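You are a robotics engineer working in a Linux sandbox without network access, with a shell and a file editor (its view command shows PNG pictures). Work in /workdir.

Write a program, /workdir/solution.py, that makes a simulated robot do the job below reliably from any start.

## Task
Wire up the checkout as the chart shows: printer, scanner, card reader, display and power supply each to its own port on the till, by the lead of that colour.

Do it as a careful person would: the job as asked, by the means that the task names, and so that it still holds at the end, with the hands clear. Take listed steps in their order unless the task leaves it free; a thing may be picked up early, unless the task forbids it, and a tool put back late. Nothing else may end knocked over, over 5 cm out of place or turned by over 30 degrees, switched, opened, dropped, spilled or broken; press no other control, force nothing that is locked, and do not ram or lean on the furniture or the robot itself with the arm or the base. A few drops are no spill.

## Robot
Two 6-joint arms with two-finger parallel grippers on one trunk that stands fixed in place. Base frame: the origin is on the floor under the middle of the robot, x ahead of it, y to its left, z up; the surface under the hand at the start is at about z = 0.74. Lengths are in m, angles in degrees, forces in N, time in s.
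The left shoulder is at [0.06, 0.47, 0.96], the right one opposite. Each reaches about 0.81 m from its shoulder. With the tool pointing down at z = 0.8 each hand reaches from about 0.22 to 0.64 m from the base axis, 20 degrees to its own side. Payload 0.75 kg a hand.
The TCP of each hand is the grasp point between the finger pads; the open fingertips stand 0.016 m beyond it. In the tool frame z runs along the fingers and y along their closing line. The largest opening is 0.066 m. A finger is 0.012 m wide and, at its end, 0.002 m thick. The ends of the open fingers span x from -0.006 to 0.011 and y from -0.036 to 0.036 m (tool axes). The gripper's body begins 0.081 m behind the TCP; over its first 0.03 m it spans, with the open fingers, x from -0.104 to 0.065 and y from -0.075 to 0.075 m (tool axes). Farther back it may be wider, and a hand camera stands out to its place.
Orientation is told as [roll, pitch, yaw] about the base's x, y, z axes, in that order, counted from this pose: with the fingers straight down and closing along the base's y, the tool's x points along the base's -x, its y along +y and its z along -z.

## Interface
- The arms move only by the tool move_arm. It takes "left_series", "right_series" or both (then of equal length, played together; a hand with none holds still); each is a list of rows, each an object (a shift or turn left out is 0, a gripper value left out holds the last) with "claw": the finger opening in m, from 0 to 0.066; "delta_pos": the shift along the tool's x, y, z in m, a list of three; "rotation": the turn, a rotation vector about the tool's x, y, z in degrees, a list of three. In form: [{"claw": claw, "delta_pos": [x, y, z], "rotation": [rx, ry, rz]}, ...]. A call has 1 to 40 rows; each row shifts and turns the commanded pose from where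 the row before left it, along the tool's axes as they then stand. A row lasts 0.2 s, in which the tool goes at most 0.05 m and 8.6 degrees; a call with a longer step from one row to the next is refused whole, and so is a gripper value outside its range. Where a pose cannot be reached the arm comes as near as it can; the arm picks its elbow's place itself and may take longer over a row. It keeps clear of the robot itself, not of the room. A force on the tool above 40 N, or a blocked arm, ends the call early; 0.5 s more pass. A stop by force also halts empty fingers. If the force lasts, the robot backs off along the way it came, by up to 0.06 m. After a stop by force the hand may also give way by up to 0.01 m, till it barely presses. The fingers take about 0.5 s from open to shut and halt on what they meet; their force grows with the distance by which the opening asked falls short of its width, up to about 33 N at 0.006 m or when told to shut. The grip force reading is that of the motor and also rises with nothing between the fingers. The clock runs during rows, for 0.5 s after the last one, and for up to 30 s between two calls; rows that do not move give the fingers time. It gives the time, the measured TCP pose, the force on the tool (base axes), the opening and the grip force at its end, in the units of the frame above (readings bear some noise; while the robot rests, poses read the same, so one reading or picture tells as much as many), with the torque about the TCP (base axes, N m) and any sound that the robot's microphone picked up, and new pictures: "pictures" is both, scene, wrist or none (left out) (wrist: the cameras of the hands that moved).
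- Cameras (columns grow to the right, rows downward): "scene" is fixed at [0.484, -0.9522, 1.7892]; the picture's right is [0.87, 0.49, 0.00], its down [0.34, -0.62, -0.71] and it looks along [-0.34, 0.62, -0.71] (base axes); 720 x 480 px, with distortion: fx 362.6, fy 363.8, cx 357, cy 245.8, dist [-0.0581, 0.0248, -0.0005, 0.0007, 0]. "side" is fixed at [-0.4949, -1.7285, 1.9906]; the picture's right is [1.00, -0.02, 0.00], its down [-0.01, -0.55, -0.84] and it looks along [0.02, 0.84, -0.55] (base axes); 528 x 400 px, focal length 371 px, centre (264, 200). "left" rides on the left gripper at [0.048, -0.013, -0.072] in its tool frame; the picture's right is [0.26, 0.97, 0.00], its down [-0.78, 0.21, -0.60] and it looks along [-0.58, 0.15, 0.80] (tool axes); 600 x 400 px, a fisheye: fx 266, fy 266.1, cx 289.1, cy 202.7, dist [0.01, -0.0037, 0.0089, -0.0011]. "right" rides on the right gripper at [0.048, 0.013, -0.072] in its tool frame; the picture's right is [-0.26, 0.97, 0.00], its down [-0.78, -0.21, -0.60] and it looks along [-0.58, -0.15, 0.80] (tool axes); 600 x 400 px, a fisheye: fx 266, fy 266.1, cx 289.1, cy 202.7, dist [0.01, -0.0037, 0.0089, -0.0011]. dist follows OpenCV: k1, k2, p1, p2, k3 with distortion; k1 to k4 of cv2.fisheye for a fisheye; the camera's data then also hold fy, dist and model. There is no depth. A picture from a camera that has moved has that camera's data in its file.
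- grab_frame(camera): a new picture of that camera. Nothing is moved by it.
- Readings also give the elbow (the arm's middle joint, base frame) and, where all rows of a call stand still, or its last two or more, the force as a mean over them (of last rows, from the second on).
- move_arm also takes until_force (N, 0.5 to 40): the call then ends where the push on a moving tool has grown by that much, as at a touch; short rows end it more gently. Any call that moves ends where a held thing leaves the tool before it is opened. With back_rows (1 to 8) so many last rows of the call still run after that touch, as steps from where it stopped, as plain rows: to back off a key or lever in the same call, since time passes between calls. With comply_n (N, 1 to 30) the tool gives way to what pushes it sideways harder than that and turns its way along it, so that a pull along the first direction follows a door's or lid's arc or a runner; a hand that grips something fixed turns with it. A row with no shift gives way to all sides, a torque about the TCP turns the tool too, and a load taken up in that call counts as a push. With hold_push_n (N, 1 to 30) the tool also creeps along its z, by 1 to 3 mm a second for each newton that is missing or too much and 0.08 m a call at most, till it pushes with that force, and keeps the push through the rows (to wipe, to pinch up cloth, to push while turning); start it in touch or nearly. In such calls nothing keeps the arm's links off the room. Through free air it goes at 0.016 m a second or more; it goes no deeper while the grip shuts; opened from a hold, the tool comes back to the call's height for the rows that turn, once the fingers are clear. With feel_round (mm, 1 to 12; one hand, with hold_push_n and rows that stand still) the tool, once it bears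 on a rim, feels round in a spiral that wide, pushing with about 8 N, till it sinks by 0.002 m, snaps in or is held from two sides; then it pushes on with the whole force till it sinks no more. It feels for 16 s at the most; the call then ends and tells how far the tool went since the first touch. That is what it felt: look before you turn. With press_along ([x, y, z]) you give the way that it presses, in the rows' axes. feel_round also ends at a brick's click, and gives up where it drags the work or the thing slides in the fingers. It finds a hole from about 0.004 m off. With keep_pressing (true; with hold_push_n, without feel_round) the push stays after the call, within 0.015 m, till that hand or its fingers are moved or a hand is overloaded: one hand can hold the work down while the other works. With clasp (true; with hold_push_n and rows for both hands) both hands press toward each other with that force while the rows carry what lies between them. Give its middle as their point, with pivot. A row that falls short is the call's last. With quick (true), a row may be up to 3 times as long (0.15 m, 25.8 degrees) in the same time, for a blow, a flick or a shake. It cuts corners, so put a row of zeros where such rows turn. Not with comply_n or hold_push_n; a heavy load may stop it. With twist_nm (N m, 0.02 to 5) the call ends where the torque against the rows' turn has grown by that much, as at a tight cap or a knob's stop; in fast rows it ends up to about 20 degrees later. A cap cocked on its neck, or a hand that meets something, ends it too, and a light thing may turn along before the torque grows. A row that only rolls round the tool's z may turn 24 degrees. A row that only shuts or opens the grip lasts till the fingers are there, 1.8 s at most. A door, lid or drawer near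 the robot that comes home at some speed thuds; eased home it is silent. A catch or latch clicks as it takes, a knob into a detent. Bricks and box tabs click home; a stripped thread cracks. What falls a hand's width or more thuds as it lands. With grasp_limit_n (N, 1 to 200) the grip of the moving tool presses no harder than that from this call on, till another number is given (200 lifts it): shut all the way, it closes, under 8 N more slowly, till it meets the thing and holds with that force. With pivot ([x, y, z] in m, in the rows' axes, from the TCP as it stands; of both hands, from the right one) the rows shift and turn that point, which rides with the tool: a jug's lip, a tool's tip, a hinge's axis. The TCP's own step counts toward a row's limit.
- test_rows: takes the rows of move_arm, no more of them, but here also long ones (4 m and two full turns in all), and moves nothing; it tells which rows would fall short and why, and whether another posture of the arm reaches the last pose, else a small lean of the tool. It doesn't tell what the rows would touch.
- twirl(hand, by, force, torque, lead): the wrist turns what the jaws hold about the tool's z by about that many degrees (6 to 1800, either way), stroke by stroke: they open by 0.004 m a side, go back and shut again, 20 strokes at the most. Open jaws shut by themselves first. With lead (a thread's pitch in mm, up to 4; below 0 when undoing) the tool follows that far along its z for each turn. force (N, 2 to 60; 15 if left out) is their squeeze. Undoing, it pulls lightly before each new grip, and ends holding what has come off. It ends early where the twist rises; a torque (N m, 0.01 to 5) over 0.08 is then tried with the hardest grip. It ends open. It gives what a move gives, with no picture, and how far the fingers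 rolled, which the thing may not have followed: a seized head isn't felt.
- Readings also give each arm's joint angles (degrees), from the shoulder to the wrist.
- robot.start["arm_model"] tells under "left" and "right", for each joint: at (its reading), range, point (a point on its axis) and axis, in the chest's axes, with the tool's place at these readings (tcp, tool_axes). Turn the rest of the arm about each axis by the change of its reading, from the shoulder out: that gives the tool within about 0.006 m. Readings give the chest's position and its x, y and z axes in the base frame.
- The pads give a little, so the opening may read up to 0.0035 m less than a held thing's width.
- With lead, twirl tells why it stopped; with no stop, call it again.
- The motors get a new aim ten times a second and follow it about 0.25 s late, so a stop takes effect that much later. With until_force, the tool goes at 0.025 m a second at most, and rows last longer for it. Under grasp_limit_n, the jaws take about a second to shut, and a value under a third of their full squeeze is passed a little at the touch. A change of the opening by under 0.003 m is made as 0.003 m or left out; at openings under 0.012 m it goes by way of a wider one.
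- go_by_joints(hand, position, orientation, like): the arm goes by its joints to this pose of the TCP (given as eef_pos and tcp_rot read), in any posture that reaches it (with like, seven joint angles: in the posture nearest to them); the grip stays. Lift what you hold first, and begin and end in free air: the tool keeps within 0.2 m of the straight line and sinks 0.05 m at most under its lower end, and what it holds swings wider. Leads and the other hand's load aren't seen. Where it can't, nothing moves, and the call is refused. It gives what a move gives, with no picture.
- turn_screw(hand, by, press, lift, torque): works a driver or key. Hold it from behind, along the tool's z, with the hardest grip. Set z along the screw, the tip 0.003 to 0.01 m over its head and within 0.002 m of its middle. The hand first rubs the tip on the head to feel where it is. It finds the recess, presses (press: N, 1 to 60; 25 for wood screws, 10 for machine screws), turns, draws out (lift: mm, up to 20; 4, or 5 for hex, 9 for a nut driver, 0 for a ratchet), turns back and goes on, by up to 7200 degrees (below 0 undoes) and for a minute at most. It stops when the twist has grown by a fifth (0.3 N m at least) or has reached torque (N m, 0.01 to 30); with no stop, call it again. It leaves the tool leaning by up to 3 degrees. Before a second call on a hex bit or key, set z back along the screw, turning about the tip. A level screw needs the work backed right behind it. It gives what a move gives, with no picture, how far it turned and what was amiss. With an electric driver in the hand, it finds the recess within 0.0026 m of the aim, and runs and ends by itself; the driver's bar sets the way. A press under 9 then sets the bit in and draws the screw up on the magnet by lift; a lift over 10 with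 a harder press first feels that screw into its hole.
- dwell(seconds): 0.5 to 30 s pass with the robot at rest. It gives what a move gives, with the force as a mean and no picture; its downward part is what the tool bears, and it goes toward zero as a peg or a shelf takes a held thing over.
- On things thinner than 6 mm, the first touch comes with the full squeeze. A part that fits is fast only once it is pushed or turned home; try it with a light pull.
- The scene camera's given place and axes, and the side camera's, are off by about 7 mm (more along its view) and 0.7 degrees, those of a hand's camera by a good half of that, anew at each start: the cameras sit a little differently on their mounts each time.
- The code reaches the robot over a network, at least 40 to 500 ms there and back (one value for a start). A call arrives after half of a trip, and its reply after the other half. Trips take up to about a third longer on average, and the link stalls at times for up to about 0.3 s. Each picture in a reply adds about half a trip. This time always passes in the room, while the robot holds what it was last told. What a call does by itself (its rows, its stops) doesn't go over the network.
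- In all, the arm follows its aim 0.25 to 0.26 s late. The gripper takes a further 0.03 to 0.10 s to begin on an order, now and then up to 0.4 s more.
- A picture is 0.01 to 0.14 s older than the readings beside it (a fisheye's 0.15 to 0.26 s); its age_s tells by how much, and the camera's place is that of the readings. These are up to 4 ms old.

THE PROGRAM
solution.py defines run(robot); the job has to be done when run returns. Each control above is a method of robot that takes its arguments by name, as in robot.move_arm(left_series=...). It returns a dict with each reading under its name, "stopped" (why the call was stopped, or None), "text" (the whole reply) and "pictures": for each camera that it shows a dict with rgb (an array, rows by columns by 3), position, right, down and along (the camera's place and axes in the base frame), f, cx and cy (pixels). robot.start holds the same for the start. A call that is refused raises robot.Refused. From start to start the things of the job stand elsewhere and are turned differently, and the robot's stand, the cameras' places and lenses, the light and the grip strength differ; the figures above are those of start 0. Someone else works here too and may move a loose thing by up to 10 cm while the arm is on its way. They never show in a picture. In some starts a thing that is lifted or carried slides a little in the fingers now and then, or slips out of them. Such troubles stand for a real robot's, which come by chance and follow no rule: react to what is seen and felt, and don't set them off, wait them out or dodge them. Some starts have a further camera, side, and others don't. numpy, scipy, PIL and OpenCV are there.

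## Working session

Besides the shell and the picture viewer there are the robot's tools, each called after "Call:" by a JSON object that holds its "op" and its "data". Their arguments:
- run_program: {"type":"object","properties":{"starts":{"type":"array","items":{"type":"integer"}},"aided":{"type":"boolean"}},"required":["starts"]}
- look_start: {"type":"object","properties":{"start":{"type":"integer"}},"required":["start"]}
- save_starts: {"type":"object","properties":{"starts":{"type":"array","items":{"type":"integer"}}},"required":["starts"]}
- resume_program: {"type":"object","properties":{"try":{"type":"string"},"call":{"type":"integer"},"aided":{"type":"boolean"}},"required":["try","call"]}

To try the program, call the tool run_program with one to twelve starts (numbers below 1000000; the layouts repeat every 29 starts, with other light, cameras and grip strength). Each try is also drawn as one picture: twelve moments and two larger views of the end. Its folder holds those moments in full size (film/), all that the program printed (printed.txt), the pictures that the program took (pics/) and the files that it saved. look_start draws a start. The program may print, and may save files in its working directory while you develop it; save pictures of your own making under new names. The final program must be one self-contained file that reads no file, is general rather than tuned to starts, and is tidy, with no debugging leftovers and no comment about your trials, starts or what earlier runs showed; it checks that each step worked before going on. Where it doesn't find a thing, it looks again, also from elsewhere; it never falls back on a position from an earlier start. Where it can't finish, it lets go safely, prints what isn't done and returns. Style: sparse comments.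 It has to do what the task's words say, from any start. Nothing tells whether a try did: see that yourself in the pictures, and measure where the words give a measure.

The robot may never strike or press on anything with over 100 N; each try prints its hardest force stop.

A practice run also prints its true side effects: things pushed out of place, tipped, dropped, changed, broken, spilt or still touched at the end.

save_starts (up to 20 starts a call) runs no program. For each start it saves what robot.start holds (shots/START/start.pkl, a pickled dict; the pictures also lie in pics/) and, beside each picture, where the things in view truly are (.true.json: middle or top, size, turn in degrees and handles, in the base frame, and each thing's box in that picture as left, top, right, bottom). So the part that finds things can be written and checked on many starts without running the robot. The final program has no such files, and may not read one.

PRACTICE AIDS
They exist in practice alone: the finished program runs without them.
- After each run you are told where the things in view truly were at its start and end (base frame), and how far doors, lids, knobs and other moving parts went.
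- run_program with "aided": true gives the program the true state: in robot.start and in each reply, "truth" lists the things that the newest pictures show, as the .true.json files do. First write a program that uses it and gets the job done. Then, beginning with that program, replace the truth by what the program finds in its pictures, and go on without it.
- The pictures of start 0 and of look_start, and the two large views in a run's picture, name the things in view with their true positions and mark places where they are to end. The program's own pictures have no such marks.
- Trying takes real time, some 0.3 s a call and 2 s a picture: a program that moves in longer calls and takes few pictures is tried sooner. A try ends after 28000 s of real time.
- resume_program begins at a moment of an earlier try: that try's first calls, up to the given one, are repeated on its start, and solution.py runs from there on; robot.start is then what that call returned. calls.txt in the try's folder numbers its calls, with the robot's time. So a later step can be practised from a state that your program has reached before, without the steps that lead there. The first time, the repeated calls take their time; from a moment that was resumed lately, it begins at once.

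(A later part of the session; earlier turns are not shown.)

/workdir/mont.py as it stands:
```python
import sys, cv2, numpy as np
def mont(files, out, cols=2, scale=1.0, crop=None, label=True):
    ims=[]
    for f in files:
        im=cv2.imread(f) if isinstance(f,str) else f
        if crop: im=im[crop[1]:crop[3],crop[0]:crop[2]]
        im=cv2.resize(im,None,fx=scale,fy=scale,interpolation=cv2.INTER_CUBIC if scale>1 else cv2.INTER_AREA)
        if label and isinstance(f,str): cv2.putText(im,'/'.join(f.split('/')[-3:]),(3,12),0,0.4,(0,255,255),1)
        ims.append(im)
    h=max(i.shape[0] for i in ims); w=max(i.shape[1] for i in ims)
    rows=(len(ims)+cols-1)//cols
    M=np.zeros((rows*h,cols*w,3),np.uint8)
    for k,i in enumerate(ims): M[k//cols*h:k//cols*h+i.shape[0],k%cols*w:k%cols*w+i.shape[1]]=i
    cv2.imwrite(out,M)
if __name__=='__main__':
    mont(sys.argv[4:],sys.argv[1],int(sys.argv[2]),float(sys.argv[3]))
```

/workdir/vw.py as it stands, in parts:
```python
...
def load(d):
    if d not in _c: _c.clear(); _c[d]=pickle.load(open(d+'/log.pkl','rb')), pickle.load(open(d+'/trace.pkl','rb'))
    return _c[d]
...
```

```bash
cd /workdir && cat src/e_job.py
```

```text
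# ---- Plans ----

FINGERTIP = np.array([4.2, 0, 15.3]) * MM
PITCHES = (-25, -30, -35, -20, -15)
Hold = namedtuple('Hold', 'arm pitch lean turn')



def seat(socket):
    return shift(0, SOCKET_Y[socket], SOCKET_Z)


def grasp_pose(shape, plug, hold):
    """The hand's pose with its fingertips beside the middle of a lying plug, just off the table."""
    tip = apply(plug, shape.centre)
    tip[2] = 2.1 * MM + 4.8 * MM * abs(np.sin(hold.pitch * DEG)) + (shape.half_width + 5 * MM) * abs(np.sin(hold.lean * DEG))
    return hand_pose(tip, hold.pitch, heading(plug) + hold.turn, hold.lean) @ shift(*-FINGERTIP)


def held_pose(shape, hold):
    """Where the plug sits in the hand once the pads have squared it."""
    plug = lying(shape, 0, 0, 0)
    return inv(grasp_pose(shape, plug, hold._replace(lean=0))) @ plug


def ease_of_grasp(shape, plug, hold):
    grasp = grasp_pose(shape, plug, hold)
    if clearance(grasp, 2 * shape.half_width + 8 * MM) < 2 * MM:
        return -1
    return hold.arm.ease(grasp, shift(z=0.06) @ grasp)


def ease_of_insertion(shape, socket, hold):
    home = seat(socket) @ inv(held_pose(shape, hold))
    return hold.arm.ease(home, shift(-0.04) @ home)


def merit(hold, ease):
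    return np.sqrt(ease) - abs(hold.lean) / 40 - abs(hold.pitch + 25) / 60 - abs(hold.turn) / 900 if ease > 0 else -np.inf


def best_hold(shape, plug, takers, leans=(0, 10, -10, 20, -20)):
    """Among the holds that suit the socket (with their ease there), the best one for this plug, and its merit."""
    rated = [(merit(hold, min(ease, ease_of_grasp(shape, plug, hold))), hold)
             for upright, ease in takers for hold in (upright._replace(lean=lean) for lean in leans)]
    return max(rated, key=lambda pair: pair[0], default=(-np.inf, None))


def plan_relay(shape, plug, arms, takers, taken, anchor):
    """A hold for the plug and a bare spot to lay it on, from which it can be taken to its socket."""
    holds = [Hold(*choice) for choice in product(arms, (-25, -35, -12, 0), (0, 10, -10, 20, -20), (0, 180))]
    givers = [(hold, ease) for hold in holds for ease in [ease_of_grasp(shape, plug, hold)] if ease > 0]
    givers = sorted(givers, key=lambda pair: -merit(*pair))[:16]
    footprint = lattice(np.arange(-42, 13, 3), np.arange(-18, 19, 3), [0]) * MM
    middle = inv(arms[0].row)[1, 3]
    spots = []
    for x, y, degrees in lattice(np.arange(-0.17, -0.05, 0.02), middle + np.arange(-0.16, 0.17, 0.02), np.arange(-90, 91, 30)):
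        spot = lying(shape, x, y, degrees)
        if anchor is None or np.hypot(x, y - anchor) < 0.3:
            cost = 4 * taken(apply(spot, footprint)).mean() + 3 * abs(x + 0.11) + abs(wrap(degrees - heading(plug))) / 600
            spots.append((cost, spot))
    best = -np.inf, None, None
    for cost, spot in sorted(spots, key=lambda pair: pair[0]):
        if 2 - cost < best[0]:
            break
        taking = best_hold(shape, spot, takers, (0,))[0] - cost
        for hold, ease in givers:
            if taking + merit(hold, ease) > best[0]:
                score = taking + merit(hold, min(ease, ease_of_grasp(shape, spot, hold._replace(lean=0))))
                best = max(best, (score, hold, spot), key=lambda choice: choice[0])
    return best[1:]


# ---- The job ----

ORDER = [6, 2, 0, 9, 5, 8, 4, 7, 3, 1]
LOOKOUTS = (0.5, 0.3, 0.1, -0.1, -0.28, -0.45)
OFFSETS = [(0, 0), (0, 0), (1.2, 0), (-1.2, 0), (0, 1.2), (0, -1.2)]


def tip_of(arm):
    return arm.held @ shift(arm.shape.nose)


class Job:
    def __init__(self, robot):
        self.sounds = []
        self.arms = [Arm(robot, 'left', 1, self.sounds), Arm(robot, 'right', -1, self.sounds)]
        self.sightings, self.seated, self.last_seen, self.at_work = [], set(), {}, set()

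    # -- Getting ready --

    def in_base(self, arm, x, y, z, pitch=0):
        """A pose given in the base frame, with y toward the arm's own side."""
        return inv(arm.row) @ hand_pose((x, y * arm.side, z), pitch)

    def park(self, arm):
        if arm in self.at_work:
            arm.travel(self.in_base(arm, 0.3, 0.4, 0.98))
            self.at_work.remove(arm)

    def call_up(self, arm):
        for other in self.arms:
            if other is not arm:
                self.park(other)
        self.at_work.add(arm)

    def measure_mount(self, arm):
        for y in (0.3, 0.2, 0.4):
            arm.move(self.in_base(arm, 0.33, y, 0.96, 10), claw=0.066)
            wide = arm.look()
            arm.grip(0.02)
            mount, quality = fit_mount([wide, arm.look()], arm.mount)
            TRACE.append(('mount', arm.name, quality))
            if quality > 0.4:
                arm.mount = mount
                return arm.grip(0.066)
        raise Trouble(f'the {arm.name} camera does not show the fingers clearly')

    def sight(self, view, camera):
        """Adds a picture of the row to the calibration."""
        camera, information, met, sought = track_row(view, camera, np.array([10.0] * 3 + [2] * 3), (5, 3, 3, 2))
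        TRACE.append(('sight', view.arm.name, met, sought))
        if met < max(0.75 * sought, 30):
            return False
        view.camera = camera
        doubt = np.linalg.inv(information + 1e-3 * np.eye(6)) + np.diag([0.3] * 3 + [0.06] * 3) ** 2
        self.sightings.append((view, np.linalg.cholesky(np.linalg.inv(doubt)).T))
        TRACE.append(('misfit', calibrate(self.arms, self.sightings)))
        return True

    def survey(self, arm):
        self.call_up(arm)
        for x, y in ((0.37, 0.06), (0.33, 0.0), (0.33, 0.14), (0.3, 0.07)):
            arm.move(self.in_base(arm, x, y, 0.92, -45))
            view = arm.look()
            camera = lock_row(view)
            if camera is not None and self.sight(view, camera):
                break
        else:
            raise Trouble('the till is not in sight')
        for y, z, pitch, yaw in ((0.15, 0.18, -45, 0), (0.27, 0.18, -45, 0), (0.2, 0.19, 0, 0), (0.15, 0.16, -25, -60),
                                 (0.03, 0.16, -25, 45)):
            pose = hand_pose((-0.14, y * arm.side, z), pitch, yaw * arm.side)
            if arm.ease(pose) > 0:
                arm.move(pose)
                view = arm.look()
                self.sight(view, search_row(view, view.camera, (9, 12, 9)))

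    def prepare(self):
        for arm in self.arms:
            arm.jump(self.in_base(arm, 0.33, 0.3, 0.98))
        for arm in self.arms:
            self.measure_mount(arm)
        for arm in self.arms:
            self.survey(arm)
        TRACE.append(('cal', self.arms[0].row, [(a.zeros, a.flange, a.mount) for a in self.arms]))

    # -- Looking for plugs --

    def solids(self):
        """The devices and the seated plugs, which hide the table."""
        boxes = [box_planes((x + 0.06, y, 0), (0.06, half, height)) for x, y, half, height in DEVICES]
        return boxes + [box_planes((-0.02, SOCKET_Y[k], SOCKET_Z), (0.024, 0.014, 0.01)) for k in self.seated]

    def look_down(self, y, x=-0.17):
        """A picture of the table around y, by the arm that is at work if it gets there easily."""
        pose = hand_pose((x, y, 0.2))
        arm = max(self.arms, key=lambda arm: min(arm.margins(pose)[0], 0.8) + 0.5 * (arm in self.at_work))
        self.call_up(arm)
        arm.travel(pose, claw=0.066)
        return note('down', arm.look(), y)

    def find(self, shape):
        """Yields the loose plugs of each picture, beginning where the lead was last seen."""
        known = self.last_seen.get(shape.colour, [])
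        for y in known + sorted(LOOKOUTS, key=lambda y: abs(y - known[0]) if known else 0):
            plugs = spot_plugs(self.look_down(y), shape, self.solids())
            if plugs:
                yield plugs

    def sweep(self):
        for y in LOOKOUTS[::-1]:
            view = self.look_down(y)
            for colour, shape in PLUGS.items():
                for plug, _ in spot_plugs(view, shape, self.solids()):
                    self.last_seen[colour] = [plug[1, 3]]

    def look_closely(self, arm, shape, plug):
        view = note('close', arm.look(), shape.colour, plug)
        like = likeness(view, shape.colour)
        _, pose = search_plug(view, like, shape, inv(view.camera) @ plug, lattice(*[np.arange(-5, 5.1)] * 2, [0]) * MM,
                              [(0, 0, 0, 0, 0, a * DEG) for a in range(-9, 10, 3)])
        pose, met, sought = track_plug(view, like, shape, pose, np.array([3, 3, 1.5, 2, 2, 4]))
        TRACE.append(('closely', view.camera @ pose, met, sought))
        if met < 0.4 * sought:
            raise Trouble(f'the {shape.colour} plug does not show between the fingers')
        return view.camera @ pose

    def look_in_hand(self, arm, search):
        """Measures how the plug sits in the fingers. Gives the picture, and whether the plug showed."""
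        view = arm.look()
        like, pose = likeness(view, arm.shape.colour), inv(arm.mount) @ arm.held
        if search:
            _, pose = search_plug(view, like, arm.shape, pose, lattice(np.arange(-5, 5.1), [0], np.arange(-4, 4.1)) * MM,
                                  [(0, 0, 0, 0, a * DEG, 0) for a in range(-12, 13, 3)])
        pose, met, sought = track_plug(view, like, arm.shape, pose, np.array([3, 0.5, 2, 1.5, 4, 1.5]))
        if met > 0.6 * sought:
            arm.held = arm.mount @ pose
        note('hand', view, arm.shape.colour, arm.mount @ pose, met, sought)
        return view, met > 0.6 * sought

    def align(self, arm, view, span=None):
        """Corrects the arm's readings by the sockets in this picture."""
        plugs = [(arm.shape, inv(arm.mount) @ arm.held)]
        plugs += [(PLUGS[SOCKET_LEAD[k]], inv(view.camera) @ seat(k)) for k in self.seated]

        def hidden(points):
            return np.any([blocked(shape.whole, inv(pose)[:3, 3], points @ pose[:3, :3]) for shape, pose in plugs], 0)

        camera = search_row(view, view.camera, span) if span else view.camera
        camera, _, met, sought = track_row(view, camera, np.array([1.5] * 3 + [0.3] * 3), (4, 3, 2), hidden)
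        TRACE.append(('align', untwist(inv(view.camera @ inv(arm.mount) @ arm.held) @ camera @ inv(arm.mount) @ arm.held) / UNIT, met, sought))
        if met > 0.65 * sought:
            arm.trim = arm.trim @ arm.mount @ inv(view.camera) @ camera @ inv(arm.mount)

    # -- Handling plugs --

    def pick(self, shape, plug, hold):
        arm, width = hold.arm, 2 * shape.half_width
        self.call_up(arm)

        def above(height, *openings):
            pose = shift(z=height) @ grasp_pose(shape, plug, hold)
            return pose, next((o for o in openings if clearance(pose, o) > 4 * MM), width + 8 * MM)

        pose, claw = above(0.06, 0.066, 0.045)
        arm.travel(pose, claw=claw)
        near = [other for other, _ in spot_plugs(note('hover', arm.look(), shape.colour, plug), shape, self.solids())
                if np.linalg.norm((other - plug)[:2, 3]) < 0.02 and abs(wrap(heading(other) - heading(plug))) < 25]
        if not near:
            raise Trouble(f'the {shape.colour} plug is not where it was seen')
        plug = near[0]
        pose, claw = above(0.025, width + 0.022)
        arm.move(pose, claw=claw)
        plug = self.look_closely(arm, shape, plug)
        pose, claw = above(0, width + 0.012)
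        if claw < arm.opening - 3 * MM:
            arm.grip(claw)
        arm.move(pose, 0.008)
        TRACE.append(('grasp', untwist(inv(plug @ inv(held_pose(shape, hold))) @ arm.pose()) / UNIT))
        arm.grip(0)
        arm.shape, arm.held = shape, held_pose(shape, hold)
        self.check_grip(arm)
        arm.move(shift(z=0.06) @ pose, 0.015)
        self.check_grip(arm)

    def check_grip(self, arm):
        TRACE.append(('opening', arm.opening, 2 * arm.shape.half_width))
        if not -2.5 * MM < arm.opening - 2 * arm.shape.half_width < 1 * MM:
            raise Trouble(f'the fingers do not hold the {arm.shape.colour} plug by its sides')

    def let_go(self, arm):
        arm.grip(arm.opening + 0.01)
        arm.shape, arm.trim = None, np.eye(4)
        pose = arm.pose()
        arm.move(shift(*-0.015 * pose[:3, 2]) @ shift(z=0.045) @ pose, 0.015)

    def lay_down(self, arm, pose):
        self.last_seen[arm.shape.colour].insert(0, pose[1, 3])
        arm.travel(shift(z=0.06) @ pose, 0.025)
        arm.move(shift(z=1 * MM) @ pose, 0.012)
        self.let_go(arm)

    def aim(self, arm, socket, x, y=0, z=0):
        """The hand's pose with the plug's tip at x, y, z (mm) from the middle of the socket's mouth."""
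        return shift(x * MM, y * MM, z * MM) @ seat(socket) @ inv(tip_of(arm))

    def offset(self, arm, socket):
        return (inv(seat(socket)) @ arm.pose() @ tip_of(arm))[:3, 3] / MM

    def approach(self, arm, socket, y, z):
        arm.move(self.aim(arm, socket, -22, y, z), 0.006)
        way = arm.joints_for(self.aim(arm, socket, 0)) - arm.joints_for(self.aim(arm, socket, -10))
        arm.lead = arm.sag(arm.q)[1] * np.clip(way / (0.2 * DEG), -1, 1)
        for x in (-18, -15, -12, -9, -6, -3):
            arm.advance(self.aim(arm, socket, x, y, z), tip_of(arm))
            arm.learn(self.aim(arm, socket, x, y, z), 0.5 * (x > -18))
            step('a', arm, self.offset(arm, socket))
            if x == -9:
                self.align(arm, self.look_in_hand(arm, False)[0])

    def enter(self, arm, socket, y, z):
        """Leads the tip into the mouth with a light push. Tells whether it went in."""
        for x in (-1, 0.5, 2, 3.5, 5, 6, 7, 8):
            arm.advance(self.aim(arm, socket, x, y, z), tip_of(arm))
            depth = self.offset(arm, socket)[0]
            arm.learn(self.aim(arm, socket, depth, y, z), 0.7)
            step('e', arm, self.offset(arm, socket))
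            if depth > 2.5:
                return True
        return np.hypot(*self.offset(arm, socket)[1:] - [y, z]) < 2

    def press(self, arm, socket, y, z):
        """Pushes ever harder, rocking the plug where it sticks. Tells whether it snapped home."""
        depth, force, side, rocks = self.offset(arm, socket)[0], 2, np.zeros(2), 0
        first = depth
        del self.sounds[:]
        while rocks < 12:
            rock = [(0, 0), (2, 0), (-2, 0), (0, 1.5), (0, -1.5), (4, 0), (-4, 0)][rocks % 7]
            pose = self.aim(arm, socket, depth + 0.5, y, z) @ tip_of(arm) @ twist(np.r_[0, 0, 0, 0, rock] * DEG) @ inv(tip_of(arm))
            used = arm.advance(pose, tip_of(arm), np.r_[force, side])
            before, (depth, *off) = depth, self.offset(arm, socket)
            step('p', arm, self.offset(arm, socket), used, rock, list(self.sounds))
            if 'snap' in self.sounds:
                return True
            if np.hypot(*off) > 4 or force > 9 and depth < 2.2 and depth < first + 1:
                break
            if force > 5:
                side = np.clip(side - 0.6 * (off - np.array([y, z])), -4, 4)
            if force < 30 and np.linalg.norm(arm.force) < 32:
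                force += 2 if depth < before + 0.8 else 1
            else:
                rocks += 1
        return False

    def withdraw(self, arm, socket):
        arm.lead = -arm.lead
        for force in range(0, 30, 3):
            depth = self.offset(arm, socket)[0]
            if depth < -0.5:
                return
            arm.advance(self.aim(arm, socket, depth - 2), tip_of(arm), (-force, 0, 0))
            step('w', arm, self.offset(arm, socket))
        raise Trouble(f'the {arm.shape.colour} plug sticks in its socket')

    def insert(self, arm, socket):
        arm.travel(self.aim(arm, socket, -70, 0, 25), 0.025)
        for y, z in OFFSETS:
            arm.move(self.aim(arm, socket, -70, 0, 10), 0.02)
            self.check_grip(arm)
            if not self.look_in_hand(arm, True)[1]:
                raise Trouble(f'the {arm.shape.colour} plug does not show in the fingers')
            arm.move(self.aim(arm, socket, -28), 0.015)
            self.align(arm, note('row', arm.look()), (6, 6, 6))
            self.approach(arm, socket, y, z)
            if self.enter(arm, socket, y, z) and self.press(arm, socket, y, z):
                self.seated.add(socket)
                arm.advance(self.aim(arm, socket, self.offset(arm, socket)[0]), tip_of(arm))
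                return self.let_go(arm)
            self.withdraw(arm, socket)
        raise Trouble(f'the {arm.shape.colour} plug does not go in')

    def recover(self, arm):
        """Lays down what the hand holds and brings it into free air."""
        if arm.shape is not None:
            pose, (pitch, yaw, _) = arm.pose(), hand_angles(arm.pose())
            if pose[2, 3] > 0.03 and arm.opening > 5 * MM:
                spot = hand_pose((np.clip(pose[0, 3], -0.2, -0.1), pose[1, 3], 0.022), pitch, yaw)
                arm.move(shift(spot[0, 3] - pose[0, 3]) @ pose, 0.015)
                arm.move(spot, 0.012)
            self.last_seen[arm.shape.colour].insert(0, arm.pose()[1, 3])
            self.let_go(arm)
        pose = arm.pose()
        pose[2, 3] = max(pose[2, 3], 0.14)
        arm.travel(pose)
        arm.jump(pose)

    def work_on(self, socket):
        """Takes one plug a step further: into the socket, or to where the arm that reaches the socket can take it."""
        shape = PLUGS[SOCKET_LEAD[socket]]
        holds = [Hold(arm, pitch, 0, 0) for arm in self.arms for pitch in PITCHES]
        takers = [(hold, ease) for hold in holds for ease in [ease_of_insertion(shape, socket, hold)] if ease > 0]
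        anchor = next((SOCKET_Y[k] for k in self.seated if SOCKET_LEAD[k] == shape.colour), None)
        for plugs in self.find(shape):
            self.last_seen[shape.colour] = [plug[1, 3] for plug, _ in plugs][::-1]
            rating, hold, plug = max(((*best_hold(shape, plug, takers), plug) for plug, _ in plugs), key=lambda way: way[0])
            if rating > -np.inf:
                TRACE.append(('plan', socket, hold[1:], hold.arm.name, rating, plug))
                self.pick(shape, plug, hold)
                return self.insert(hold.arm, socket)
            taken = clutter(self.look_down(inv(self.arms[0].row)[1, 3]), self.solids())
            for plug, _ in sorted(plugs, key=lambda found: found[0][0, 3]):
                hold, spot = plan_relay(shape, plug, self.arms, takers, taken, anchor)
                if hold:
                    TRACE.append(('relay', socket, hold[1:], hold.arm.name, plug, spot))
                    self.pick(shape, plug, hold)
                    return self.lay_down(hold.arm, grasp_pose(shape, spot, hold._replace(lean=0)))
        raise Trouble(f'no loose {shape.colour} plug is in reach')

    def wire(self):
        self.sweep()
        for socket in ORDER:
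            for _ in range(4):
                try:
                    self.work_on(socket)
                except Trouble as trouble:
                    TRACE.append(('trouble', socket, str(trouble)))
                    for arm in self.at_work:
                        self.recover(arm)
                if socket in self.seated:
                    break


def run(robot):
    job = Job(robot)
    job.prepare()
    job.wire()
    for y in (0.25, 0, -0.28):
        job.look_down(y, -0.12)
    for arm in job.arms:
        job.park(arm)
    print('seated', len(job.seated))
```

```bash
cd /workdir; cat rec.py aid.py; cat ev.py
```

```text
import pickle as _pk
TRACE = []
LOG = []
class Rec:
    def __init__(s,r): s.r=r; s.start=r.start; s.Refused=r.Refused; s.log=LOG; LOG.append(('start',{},r.start))
    def __getattr__(s,n):
        def f(**k):
            o=getattr(s.r,n)(**k); s.log.append((n,k,o)); return o
        return f
def note(tag, view, *more):
    view.truth = LOG[-1][2].get('truth', [])
    TRACE.append(('view', tag, view.arm.name, len(LOG) - 1, view.camera, view.opening, *more)); return view
def step(tag, arm, *more):
    TRACE.append(('step', tag, len(LOG) - 1, arm.force, *more))
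_run=run
def run(robot):
    r=Rec(robot)
    try: _run(r)
    finally:
        _pk.dump(r.log,open('log.pkl','wb')); _pk.dump(globals().get('TRACE'),open('trace.pkl','wb'))


def spot_plugs(view, shape, solids):
    out = []
    for t in view.truth:
        if t['name'] == shape.colour + ' plug':
            p = inv(view.arm.row) @ frame(rot_z((t['yaw'] + 90) * DEG), t['centre']) @ shift(t['size'][2] / 2 - shape.nose)
            if p[2, 3] < 0.025 and abs(p[1, 3] - view.camera[1, 3]) < 0.2: out.append((p, 1))
    return out
from an13c import *
import time
from multiprocessing import Pool
def truths(v,c):
    out=[]
    for x in v.truth:
        if x['name']==c+' plug':
            p=inv(true_row(v.arm.row))@frame(rot_z((x['yaw']+90)*DEG),x['centre'])@shift(x['size'][2]/2-PLUGS[c].nose)
            out.append((p,x))
    return out
def one(d):
    R=[]
    for v in views(d,['down','hover']):
        job=Job.__new__(Job); job.seated=v.seated; t=time.time(); G=Ground(v,job.solids())
        for c,sh in PLUGS.items():
            F=G.plugs(sh); TT=truths(v,c); used=set()
            for p,x in TT:
                mid=(inv(true_row(v.arm.row))@np.r_[x['centre'],1])[:3]
                if mid[2]>.02 or mid[2]<0: continue
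                vis=G.at(G.seen,mid[:2]+turned(lattice([-.015,0,.015],[0]),heading(p)),0).min()
                m=[(np.linalg.norm((apply(f[0],[sh.nose-x['size'][2]/2,0,0])-mid)[:2]),i) for i,f in enumerate(F)]
                if m and min(m)[0]<.012:
                    e,i=min(m); used.add(i); f=F[i]; R.append(('hit',d,v.i,v.tag,c,e*1000,wrap(heading(f[0])-heading(p)),f[1],f[2],on_its_side(f[0]),mid[2]*1000,f[0],vis))
                elif vis>.9: R.append(('miss',d,v.i,v.tag,c,0,0,0,0,0,mid[2]*1000,p,vis))
            for i,f in enumerate(F):
                if i not in used: R.append(('false',d,v.i,v.tag,c,0,0,f[1],f[2],on_its_side(f[0]),0,f[0],0))
    print(d,round(time.time()-t,2),end='; ')
    return R
if __name__=='__main__':
    R=sum(Pool(2).map(one,sorted(sum((glob.glob(a) for a in sys.argv[1:]),[]))),[]); pickle.dump(R,open('ev.pkl','wb')); print()
    np.set_printoptions(precision=2)
    for c in PLUGS:
        H=np.array([r[5:11] for r in R if r[0]=='hit' and r[4]==c and r[12]>.9],float); F=np.array([r[7:9] for r in R if r[0]=='false' and r[4]==c]).reshape(-1,2)
        print(c,'hits',len(H),'miss',sum(r[0]=='miss' and r[4]==c for r in R),'err',np.percentile(H[:,0],[50,95]),'ang',np.percentile(np.abs(wrap(2*H[:,1])/2),[50,95]),'flip',(np.abs(H[:,1])>90).sum(),'side',H[:,4].sum(),'share',np.percentile(H[:,2],[2,10,50]),'score',np.percentile(H[:,3],[2,10,50]),'false',len(F),np.sort(F.sum(1))[-6:])
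```

```bash
cd /workdir && cat ev2.py evv.py an13c.py vw.py mos.py tr.py; cat x4.py; ls runs
```

```text
from ev import *
def one(d):
    R=[]
    for v in views(d,['down','hover','close']):
        job=Job.__new__(Job); job.seated=v.seated; G=Ground(v,job.solids())
        for c,sh in PLUGS.items():
            TT=truths(v,c)
            for f in G.plugs(sh):
                lab='false'; z=0
                for p,x in TT:
                    mid=(inv(true_row(v.arm.row))@np.r_[x['centre'],1])[:3]
                    e=np.linalg.norm((apply(f[0],[sh.nose-x['size'][2]/2,0,0])-mid)[:2]); a=abs(wrap(heading(f[0])-heading(p))); side=abs(x['foot_top_z'][1]-x['foot_top_z'][0]-2*sh.half_width)<.0015 and c!='black'
                    if e<.016: lab='near'
                    if e<.007 and min(a,180-a)<8: lab='hit' if c=='blue' or side==on_its_side(f[0]) else 'near'; z=mid[2]*1000; break
                R.append((lab,d,v.i,v.tag,c,0,0,f[1],f[2],on_its_side(f[0]),z,f[0],np.array(f[1:])))
    return R
if __name__=='__main__':
    R=sum(Pool(2).map(one,sorted(sum((glob.glob(a) for a in sys.argv[1:]),[]))),[]); pickle.dump(R,open('ev.pkl','wb'))
    np.set_printoptions(precision=2)
    print('share score fill rough light noselike nosebright taillike taildark')
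    for c in PLUGS:
        for lab in ('hit','near','false'):
            X=np.array([r[12] for r in R if r[0]==lab and r[4]==c])
            if len(X): print(c,lab,len(X),*np.percentile(X,[5,50,95],axis=0).T)
from ev import *
R=pickle.load(open('ev.pkl','rb'))
def show(rs,cols=10,px=180):
    ims={}
    for d in sorted({r[1] for r in rs}):
        want={r[2] for r in rs if r[1]==d}
        for v in views(d,['down','hover']):
            if v.i in want:
                for n,r in enumerate(rs):
                    if r[1]==d and r[2]==v.i:
                        T=inv(v.camera)@r[11]; im=crop(v,PLUGS[r[4]],T,0.04*266/np.linalg.norm(T[:3,3]),px,text='')
                        cv2.putText(im,f'{r[0]} {r[7]:.2f} {r[8]:.2f} {"S" if r[9] else ""} z{r[10]:.0f}',(3,px-6),0,.45,(0,0,255)); ims[n]=im
    mont([ims[n] for n in range(len(rs))],'v/a.png',cols)
if __name__=='__main__':
    rs=[]
    for c in PLUGS:
        f=sorted([r for r in R if r[0]=='false' and r[4]==c],key=lambda r:-r[7]-r[8]); rs+=f[:4] if c!='black' else f[:28:2]
    rs+=[r for r in R if r[0]=='miss' and r[4]!='black'][:3]+[r for r in R if r[0]=='miss' and r[4]=='black'][::7][:7]
    rs+=[r for r in R if r[0]=='hit' and abs(r[6])>90 and r[12]>.9][::3][:10]
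    rs+=[r for r in R if r[0]=='hit' and r[9] and r[12]>.9][::4][:10]
    rs+=sorted([r for r in R if r[0]=='hit' and r[12]>.9],key=lambda r:r[7]+r[8])[:20:2]
    show(rs)
from vw import *
import glob
np.set_printoptions(precision=1,suppress=True,linewidth=250)
def true_row(row): return shift(round((row[0,3]-.495)/.05)*.05+.495,round((row[1,3]-.04)/.05)*.05+.04,.74)
def true_plug(v,c):
    tr=[x for x in v.truth if x['name']==c+' plug']
    if not tr: return None
    x=max(tr,key=lambda x:x['centre'][2])
    return inv(true_row(v.arm.row))@frame(rot_z((x['yaw']+90)*DEG)@rot_y((x['tilt']-90)*DEG*SG),x['centre'])@shift(x['size'][2]/2-PLUGS[c].nose)
SG=-1
if __name__=='__main__':
  R={}
  for d in sorted(glob.glob('runs/013*')):
    L,T=load(d); al={}
    last=None
    for t in T:
        if t[0]=='view': last=t[3]
        if t[0]=='align': al[last]=t
    for v in views(d,['hand']):
        c,H,m,n=v.more[:4]; tp=true_plug(v,c)
        if tp is None or v.i not in al or m<.5*n or al[v.i][2]<.65*al[v.i][3]: continue
        est=v.camera@inv(v.arm.mount)@H@twist(al[v.i][1]*UNIT); sh=PLUGS[c]
        e=np.r_[(apply(est,[sh.nose,0,0])-apply(tp,[sh.nose,0,0]))*1000,(apply(est,[-.016,0,0])-apply(tp,[-.016,0,0]))[2]*1000,(np.arcsin(est[2,0])-np.arcsin(tp[2,0]))/DEG,np.arcsin(est[2,0])/DEG,np.arcsin(tp[2,0])/DEG,heading(est)-heading(tp)]
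        R.setdefault((c,v.arm.name),[]).append(e)
  for k,e in sorted(R.items()):
    e=np.array(e); print(k,len(e),'med',np.median(e,0),'sd',e.std(0), 'corr',np.corrcoef(e[:,5],e[:,6])[0,1].round(2))
from core import *
import pickle,sys
from mont import mont
class FA: pass
_c={}
def load(d):
    if d not in _c: _c.clear(); _c[d]=pickle.load(open(d+'/log.pkl','rb')), pickle.load(open(d+'/trace.pkl','rb'))
    return _c[d]
def views(d,tags=None):
    L,T=load(d); cal=[t for t in T if t[0]=='cal'][0]; seated=set(); k=None
    for t in T:
        if t[0]=='plan': k=t[1]
        if t[0]=='step' and t[1]=='p' and 'snap' in t[7]: seated=seated|{k}
        if t[0]!='view' or (tags and t[1] not in tags): continue
        _,tag,name,i,cam,op,*more=t
        a=FA(); a.mount=cal[2][name=='right'][2]; a.q=a.reading=None; a.opening=op; a.pose=lambda:np.eye(4); a.row=cal[1]; a.name=name
        v=View(L[i][2]['pictures'][name],a); v.raw=L[i][2]['pictures'][name]['rgb']; v.camera=cam; v.tag=tag; v.more=more; v.i=i; v.k=k; v.seated=seated; v.truth=L[i][2].get('truth',[]); v.d=d
        yield v
def truth(v,c):
    out=[]
    for t in v.truth:
        if t['name']==c+' plug':
            p=inv(v.arm.row)@frame(rot_z((t['yaw']+90)*DEG)@rot_y((90-t['tilt'])*DEG),t['centre'])@shift(t['size'][2]/2-PLUGS[c].nose); out.append(p)
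    return out
def full(v,marks=(),scale=1):
    im=(255*(v.raw[...,::-1]/255)**.7).astype(np.uint8).copy()
    for sh,p,col in marks:
        T=inv(v.camera)@p; E=sh.outline(inv(T)[:3,3])
        for u in v.pixels(apply(T,E.at[E.clear])): cv2.circle(im,tuple(u.round().astype(int).tolist()),0,col,-1)
    im=cv2.resize(im[::-1,::-1],None,fx=scale,fy=scale,interpolation=cv2.INTER_AREA); cv2.putText(im,f'{v.d[-2:]} #{v.i} {v.tag} {v.arm.name[0]}',(3,14),0,.5,(0,255,255)); return im
def crop(v,sh,T,size=55,px=330,dots=True,img=None,text=''):
    c=v.pixels(apply(T,[-.008,0,0])); s=px/2/size
    A=np.array([[-s,0,px/2+s*c[0]],[0,-s,px/2+s*c[1]]]); im=cv2.warpAffine((v.raw if img is None else img).astype(np.float32),A,(px,px),flags=cv2.INTER_CUBIC).clip(0,255)
    im=(255*(im/255)**0.6).astype(np.uint8)[...,::-1].copy()
    if dots:
        E=sh.outline(inv(T)[:3,3])
        for u in v.pixels(apply(T,E.at[E.clear])): cv2.circle(im,tuple((A@np.r_[u,1]).round().astype(int).tolist()),1,(0,255,0),-1)
    cv2.putText(im,f'{v.d[-2:]} #{v.i} {v.tag} {text}',(3,14),0,.5,(0,255,255)); return im
if __name__=='__main__':
    d,a,b,tags,cols=sys.argv[1:6]; sc=float(sys.argv[6]) if len(sys.argv)>6 else 1
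    mont([full(v,scale=sc) for v in views(d,tags.split(',') if tags!='-' else None) if int(a)<=v.i<=int(b)],'v/a.png',int(cols))
from vw import *
import glob
def mosaic(vs,res=1.5):
    y,x=np.meshgrid(np.arange(560,-560,-res)*MM,np.arange(40,-310,-res)*MM); P=np.stack([x,y,0*x+.003],-1)
    acc=np.zeros(P.shape); W=np.zeros(x.shape)
    for v in vs:
        c=apply(inv(v.camera),P); s=v.sees(c[::3,::3],3*MM); s=cv2.resize(s.astype(np.uint8),x.shape[::-1],interpolation=cv2.INTER_NEAREST)
        w=s*np.linalg.norm(c,axis=-1)**-8; im=sample(v.raw.astype(np.float32),v.pixels(c)); im*=170/np.median(im[(s>0)&(x<-.02)&(x>-.25)&(np.abs(y-v.camera[1,3])<.2)],0)
        acc+=w[...,None]*im; W+=w
    return (acc/(W[...,None]+1e-9)).clip(0,255).astype(np.uint8)[...,::-1].copy()
if __name__=='__main__':
    ims=[]
    for d in sys.argv[1:]:
        vs=list(views(d,['down']))
        for part in (vs[:7],vs[-7:]):
            im=mosaic(part); cv2.putText(im,d[-2:],(5,20),0,.7,(0,0,255),2); ims.append(im)
    mont(ims,'v/a.png',2)
from core import *
import pickle,sys
np.set_printoptions(precision=1,suppress=True,linewidth=250)
def load(d): return pickle.load(open(d+'/log.pkl','rb')), pickle.load(open(d+'/trace.pkl','rb'))
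def P(p): return f'({p[0,3]*1000:.0f},{p[1,3]*1000:.0f},{heading(p):.0f})'
if __name__=='__main__':
  show=sys.argv[1]
  for d in sys.argv[2:]:
    L,T=load(d); line=''; i=0; print('=====',d,[t for t in T if t[0]=='cal'][0][1][:3,3]*1000)
    for t in T:
        if t[0]=='view': i=t[3]
        if t[0]=='step': i=t[2]
        if t[0] in('plan','relay'):
            print(line); line=f'#{i} {t[0]} {t[1]} {t[3][0]}{t[2]} '+(f'{t[4]:.2f} {P(t[5])} ' if t[0]=='plan' else f'{P(t[4])}->{P(t[5])} ')
        if t[0]=='closely': line+=f'c{t[2]}/{t[3]} '
        if t[0]=='grasp' and 'g' in show: line+=f'g{t[1][:3]} '
        if t[0]=='opening' and ('o' in show or abs(t[1]-t[2]+.001)>.0007): line+=f'o{(t[1]-t[2])*1000:.1f} '
        if t[0]=='align' and 'h' in show: line+=f'A{t[1][:3]}{t[2]}/{t[3]} '
        if t[0]=='view' and t[1]=='hand' and 'h' in show: line+=f'H{t[8]}/{t[9]} '
        if t[0]=='trouble': line+=f'\n   #{i} TROUBLE {t[1]} {t[2][:70]} '
        if t[0]=='info': line+=f' {t[1:]} '
        if t[0]=='step' and t[1] in show:
            e=t[4]; line+=f'{t[1]}{e[0]:.1f},{e[1]:.1f},{e[2]:.1f}'+(f'({t[5][0]:.0f},{t[5][1]:.0f},{t[5][2]:.0f}|{np.linalg.norm(t[3]):.0f})'+('!' if 'snap' in t[7] else '') if t[1]=='p' else '')+' '
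        elif t[0]=='step' and t[1]=='p' and 'snap' in t[7]: line+=f'snap {t[4][0]:.1f}@{t[5][0]:.0f} '
        elif t[0]=='step' and t[1]=='w' and not line.endswith('W '): line+=f'#{i} stuck{t[4]} W '
    print(line)


import random
LONGEST_LAG = 0.068

def dithered(arm, pose, point, force, amp, way0):
    force = np.array(force, float)
    q = arm.joints_for(pose); band = arm.sag(q)[1]
    up = np.sign(arm.joints_for(shift(z=0.002) @ pose) - q) * [0, 1, 1, 0, 1, 0]
    for _ in range(60):
        aim = arm.pressing_aim(pose, point, force) - band * way0 * [0, 1, 1, 0, 1, 0]
        if np.linalg.norm((forward(arm.side, aim) - arm.reading)[:3, 3]) < LONGEST_LAG - 0.004: break
        force -= np.sign(force[0]) * np.array([0.1, 0.3 * arm.side, 0])
    d = amp * band * up
    arm.send([aim + d, aim + d, aim - d, aim - d, aim])
    return force

def trial(job, arm, socket, variant, y, z):
    job.approach(arm, socket, y, z)
    way0 = np.clip((arm.joints_for(job.aim(arm, socket, 0)) - arm.joints_for(job.aim(arm, socket, -10))) / (0.2 * DEG), -1, 1)
    del job.sounds[:]
    try:
        if variant in 'ABC':
            for x in (-1, 1, 3):
                arm.advance(job.aim(arm, socket, x, y, z), tip_of(arm)); step('e', arm, job.offset(arm, socket))
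            for force in (2, 3, 4, 6, 8, 11, 14, 17, 20, 23, 26, 29, 32):
                depth, *off = job.offset(arm, socket)
                if np.hypot(*off) > 5 or (force > 8 and depth < 1.8) or np.linalg.norm(arm.force) > 33: break
                pose = job.aim(arm, socket, depth + 0.5, y, z)
                used = arm.advance(pose, tip_of(arm), (force, 0, 0)) if variant == 'A' else dithered(arm, pose, tip_of(arm), (force, 0, 0), {'B': 0.9, 'C': 1.5}[variant], way0)
                step('p', arm, job.offset(arm, socket), used, 0, list(job.sounds))
                if 'snap' in job.sounds: break
        else:
            along = (arm.held[:3, 0]).tolist()
            opts = dict(hold_push_n=27, press_along=along)
            if variant == 'D':
                for n in (6, 14, 21, 28):
                    opts['hold_push_n'] = n
                    r = arm.play([{}] * 12, comply_n=2, **opts)
                    step('p', arm, job.offset(arm, socket), (n, 0, 0), 0, list(job.sounds)); TRACE.append(('text', r['text']))
                    if 'snap' in job.sounds or job.offset(arm, socket)[0] < 1.8 and n > 6: break
            else:
                r = arm.play([{}] * 5, feel_round=3, **opts)
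                step('p', arm, job.offset(arm, socket), (27, 0, 0), 0, list(job.sounds)); TRACE.append(('text', r['text']))
            arm.play([{}]); step('r', arm, job.offset(arm, socket))
            arm.command = arm.reading
    except Trouble as t:
        TRACE.append(('trouble', socket, str(t))); step('r', arm, job.offset(arm, socket))
    return 'snap' in job.sounds

def insert(self, arm, socket):
    arm.travel(self.aim(arm, socket, -70, 0, 25), 0.025)
    for n in range(5):
        variant = self.variants.pop()
        y, z = self.rng.choice([(0, 0), (0, 0), (0, 1.3), (0, -1.3), (1.5, 0), (-1.5, 0)]) if n < 4 else (0, 0)
        arm.move(self.aim(arm, socket, -90, 0, 0), 0.02)
        if n: arm.jump(self.aim(arm, socket, -90, 0, 0))
        self.check_grip(arm)
        self.look_in_hand(arm, True)
        arm.move(self.aim(arm, socket, -28), 0.015)
        self.align(arm, note('row', arm.look()), (6, 6, 6))
        TRACE.append(('trial', socket, arm.name, variant, y, z))
        ok = trial(self, arm, socket, variant, y, z)
        if variant in 'ABC': arm.advance(self.aim(arm, socket, self.offset(arm, socket)[0]), tip_of(arm))
        note('end', arm.look(), arm.shape.colour, arm.held)
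        TRACE.append(('result', ok))
        if ok and n >= 3:
            self.seated.add(socket)
            return self.let_go(arm)
        try: self.withdraw(arm, socket)
        except Trouble as t:
            TRACE.append(('trouble', socket, str(t)))
            self.seated.add(socket)
            arm.advance(self.aim(arm, socket, self.offset(arm, socket)[0]), tip_of(arm))
            return self.let_go(arm)
    raise Trouble('not in')

def look_in_hand(self, arm, search):
    view = arm.look()
    like, pose = likeness(view, arm.shape.colour), inv(arm.mount) @ arm.held
    if search:
        _, pose = search_plug(view, like, arm.shape, pose, lattice(np.arange(-5, 5.1), [0], np.arange(-4, 4.1)) * MM,
                              [(0, 0, 0, 0, a * DEG, 0) for a in range(-12, 13, 3)]) if arm.shape.colour != 'black' else (0, pose)
    pose, met, sought = track_plug(view, like, arm.shape, pose, np.array([3, 0.5, 2, 1.5, 4, 1.5]))
    good = met > 0.5 * sought and (search or arm.shape.colour != 'black')
    if good: arm.held = arm.mount @ pose
    note('hand', view, arm.shape.colour, arm.mount @ pose, met, sought)
    return view, good

_spot = spot_plugs
def spot_plugs(view, shape, solids):
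    out = _spot(view, shape, solids)
    return sorted(out, key=lambda p: -p[0][0, 3])[:1] if FIRST else out
FIRST = True
Job.insert, Job.look_in_hand = insert, look_in_hand

def run(robot):
    job = Job(robot)
    job.rng = random.Random(int(robot.start['left_eef_pos'][0] * 1e4 + robot.start['right_eef_pos'][1] * 1e5))
    job.variants = sum((job.rng.sample('ABCDE', 5) for _ in range(12)), [])
    job.prepare()
    for x, ys in ((-0.09, (-0.42, -0.14, 0.14, 0.42)), (-0.2, (0.3, 0, -0.3))):
        for y in ys:
            view = job.look_down(y, x)
            for colour, shape in PLUGS.items():
                for plug, _ in spot_plugs(view, shape, []): job.last_seen[colour] = [plug[1, 3]]
    job.look_down = lambda y, x=-0.13: Job.look_down(job, y, x)
    for socket in (3, 9, 5, 7):
        for _ in range(2):
            try: job.work_on(socket)
            except Trouble as trouble:
                TRACE.append(('trouble', socket, str(trouble)))
                for arm in list(job.at_work):
                    try: job.recover(arm)
                    except Trouble: pass
            if socket in job.seated or [t for t in TRACE if t[0] == 'trial' and t[1] == socket]: break
    for x, ys in ((-0.09, (-0.42, -0.14, 0.14, 0.42)), (-0.2, (0.3, 0, -0.3))):
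        for y in ys: job.look_down(y, x)
    print('seated', len(job.seated))
003_start0
004_start0
005_start29
005_start30
005_start31
005_start32
005_start33
005_start34
005_start35
005_start36
005_start37
005_start38
005_start39
005_start40
006_start29
006_start30
006_start31
007_start29
008_start29
008_start30
008_start41
008_start42
009_start29
009_start30
009_start41
010_start29
011_start29
011_start41
012_start29
012_start41
013_start29
013_start30
013_start31
013_start32
013_start33
013_start34
013_start35
013_start41
```

View /workdir/start0/pics/000_scene.png

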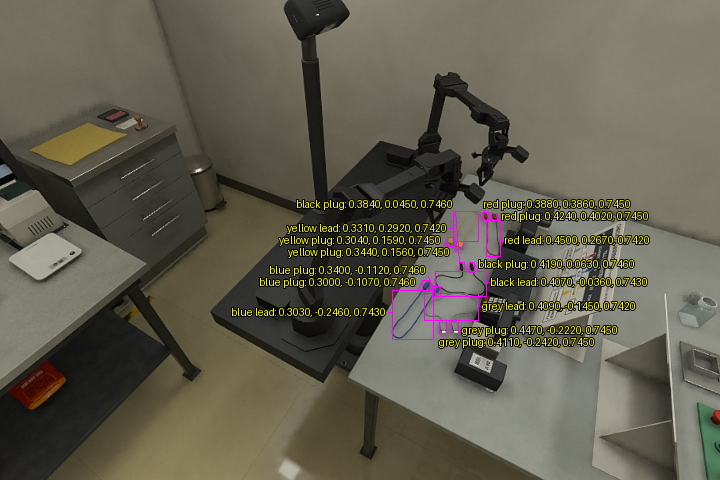

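```bash
cd /workdir && cat src/[a-z]_*.py > core.py; echo "TRACE=[]" >> core.py; python mos.py runs/013_start29 runs/013_start31 runs/013_start33 runs/013_start35; cat lay.py; python - <<'E'
import json,glob
f=sorted(glob.glob('shots/0/pics/*.true.json'))
print(f)
d=json.load(open([x for x in f if 'scene' in x][0]))
for t in (d if isinstance(d,list) else d['things']): print(t)
E
```

```text
from core import *
import pickle,json,glob
from mont import mont
np.set_printoptions(precision=0,suppress=True,linewidth=200)
def things(s):
    out={}
    for f in glob.glob(f'shots/{s}/pics/*.true.json'):
        for t in json.load(open(f))['things']: out[(t['name'],tuple(t['centre']))]=t
    return list(out.values())
if __name__=='__main__':
  for st in (29,41):
    T=pickle.load(open(f'runs/011_start{st}/trace.pkl','rb')); print(st,[t for t in T if t[0]=='cal'][0][1][:3,3]*1000)
  for s in range(29):
    T=things(s); ch=[t for t in T if 'chart' in t['name']]
    print(s,[np.array(c['centre'][:2])*1000 for c in ch],' '.join(f"{t['name'][:3]}({t['centre'][0]*1000:.0f},{t['centre'][1]*1000:.0f},{(t['yaw']+270)%360-180:.0f})" for t in sorted(T,key=lambda t:t['name']) if 'plug' in t['name']))
['shots/0/pics/000_left.true.json', 'shots/0/pics/000_right.true.json', 'shots/0/pics/000_scene.true.json', 'shots/0/pics/000_side.true.json']
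{'name': 'grey lead', 'centre': [0.409, -0.145, 0.742], 'corners': [[0.401, -0.222, 0.745], [0.49, -0.105, 0.742], [0.428, -0.075, 0.742], [0.335, -0.209, 0.742]], 'top_z': 0.745, 'box': [424, 293, 478, 320]}
{'name': 'grey plug', 'centre': [0.411, -0.242, 0.745], 'size': [0.017, 0.01, 0.049], 'yaw': -151.0, 'tilt': 90, 'foot_top_z': [0.74, 0.75], 'box': [439, 320, 446, 333]}
{'name': 'grey plug', 'centre': [0.447, -0.222, 0.745], 'size': [0.017, 0.01, 0.049], 'yaw': -151.0, 'tilt': 90, 'foot_top_z': [0.74, 0.75], 'box': [451, 320, 458, 333]}
{'name': 'red lead', 'centre': [0.45, 0.267, 0.742], 'corners': [[0.462, 0.171, 0.742], [0.493, 0.18, 0.742], [0.433, 0.382, 0.745], [0.397, 0.365, 0.745]], 'top_z': 0.745, 'box': [486, 220, 500, 256]}
{'name': 'red plug', 'centre': [0.388, 0.386, 0.745], 'size': [0.017, 0.01, 0.049], 'yaw': 25.0, 'tilt': 90, 'foot_top_z': [0.74, 0.75], 'box': [483, 212, 488, 220]}
{'name': 'red plug', 'centre': [0.424, 0.402, 0.745], 'size': [0.017, 0.01, 0.049], 'yaw': 25.0, 'tilt': 90, 'foot_top_z': [0.74, 0.75], 'box': [491, 213, 497, 220]}
{'name': 'blue lead', 'centre': [0.303, -0.246, 0.743], 'corners': [[0.302, -0.346, 0.742], [0.337, -0.136, 0.746], [0.297, -0.132, 0.746], [0.276, -0.341, 0.742]], 'top_z': 0.746, 'box': [392, 290, 433, 339]}
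{'name': 'blue plug', 'centre': [0.3, -0.107, 0.746], 'size': [0.015, 0.013, 0.053], 'yaw': -7.0, 'tilt': 90, 'foot_top_z': [0.74, 0.753], 'box': [422, 280, 430, 291]}
{'name': 'blue plug', 'centre': [0.34, -0.112, 0.746], 'size': [0.015, 0.013, 0.053], 'yaw': -7.0, 'tilt': 90, 'foot_top_z': [0.74, 0.753], 'box': [432, 286, 440, 296]}
{'name': 'yellow lead', 'centre': [0.331, 0.292, 0.742], 'corners': [[0.345, 0.179, 0.745], [0.355, 0.385, 0.742], [0.322, 0.39, 0.742], [0.305, 0.181, 0.745]], 'top_z': 0.745, 'box': [453, 211, 478, 241]}
{'name': 'yellow plug', 'centre': [0.304, 0.159, 0.745], 'size': [0.021, 0.011, 0.049], 'yaw': 177.0, 'tilt': 90, 'foot_top_z': [0.74, 0.751], 'box': [447, 237, 454, 246]}
{'name': 'yellow plug', 'centre': [0.344, 0.156, 0.745], 'size': [0.021, 0.011, 0.049], 'yaw': 177.0, 'tilt': 90, 'foot_top_z': [0.74, 0.751], 'box': [456, 241, 463, 249]}
{'name': 'black lead', 'centre': [0.407, -0.036, 0.743], 'corners': [[0.373, -0.092, 0.742], [0.493, -0.031, 0.742], [0.43, 0.043, 0.746], [0.318, -0.051, 0.742]], 'top_z': 0.746, 'box': [435, 271, 486, 296]}
{'name': 'black plug', 'centre': [0.384, 0.045, 0.746], 'size': [0.012, 0.012, 0.05], 'yaw': 28.0, 'tilt': 90, 'foot_top_z': [0.74, 0.752], 'box': [459, 262, 464, 271]}
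{'name': 'black plug', 'centre': [0.419, 0.063, 0.746], 'size': [0.012, 0.012, 0.05], 'yaw': 28.0, 'tilt': 90, 'foot_top_z': [0.74, 0.752], 'box': [469, 262, 474, 272]}
```

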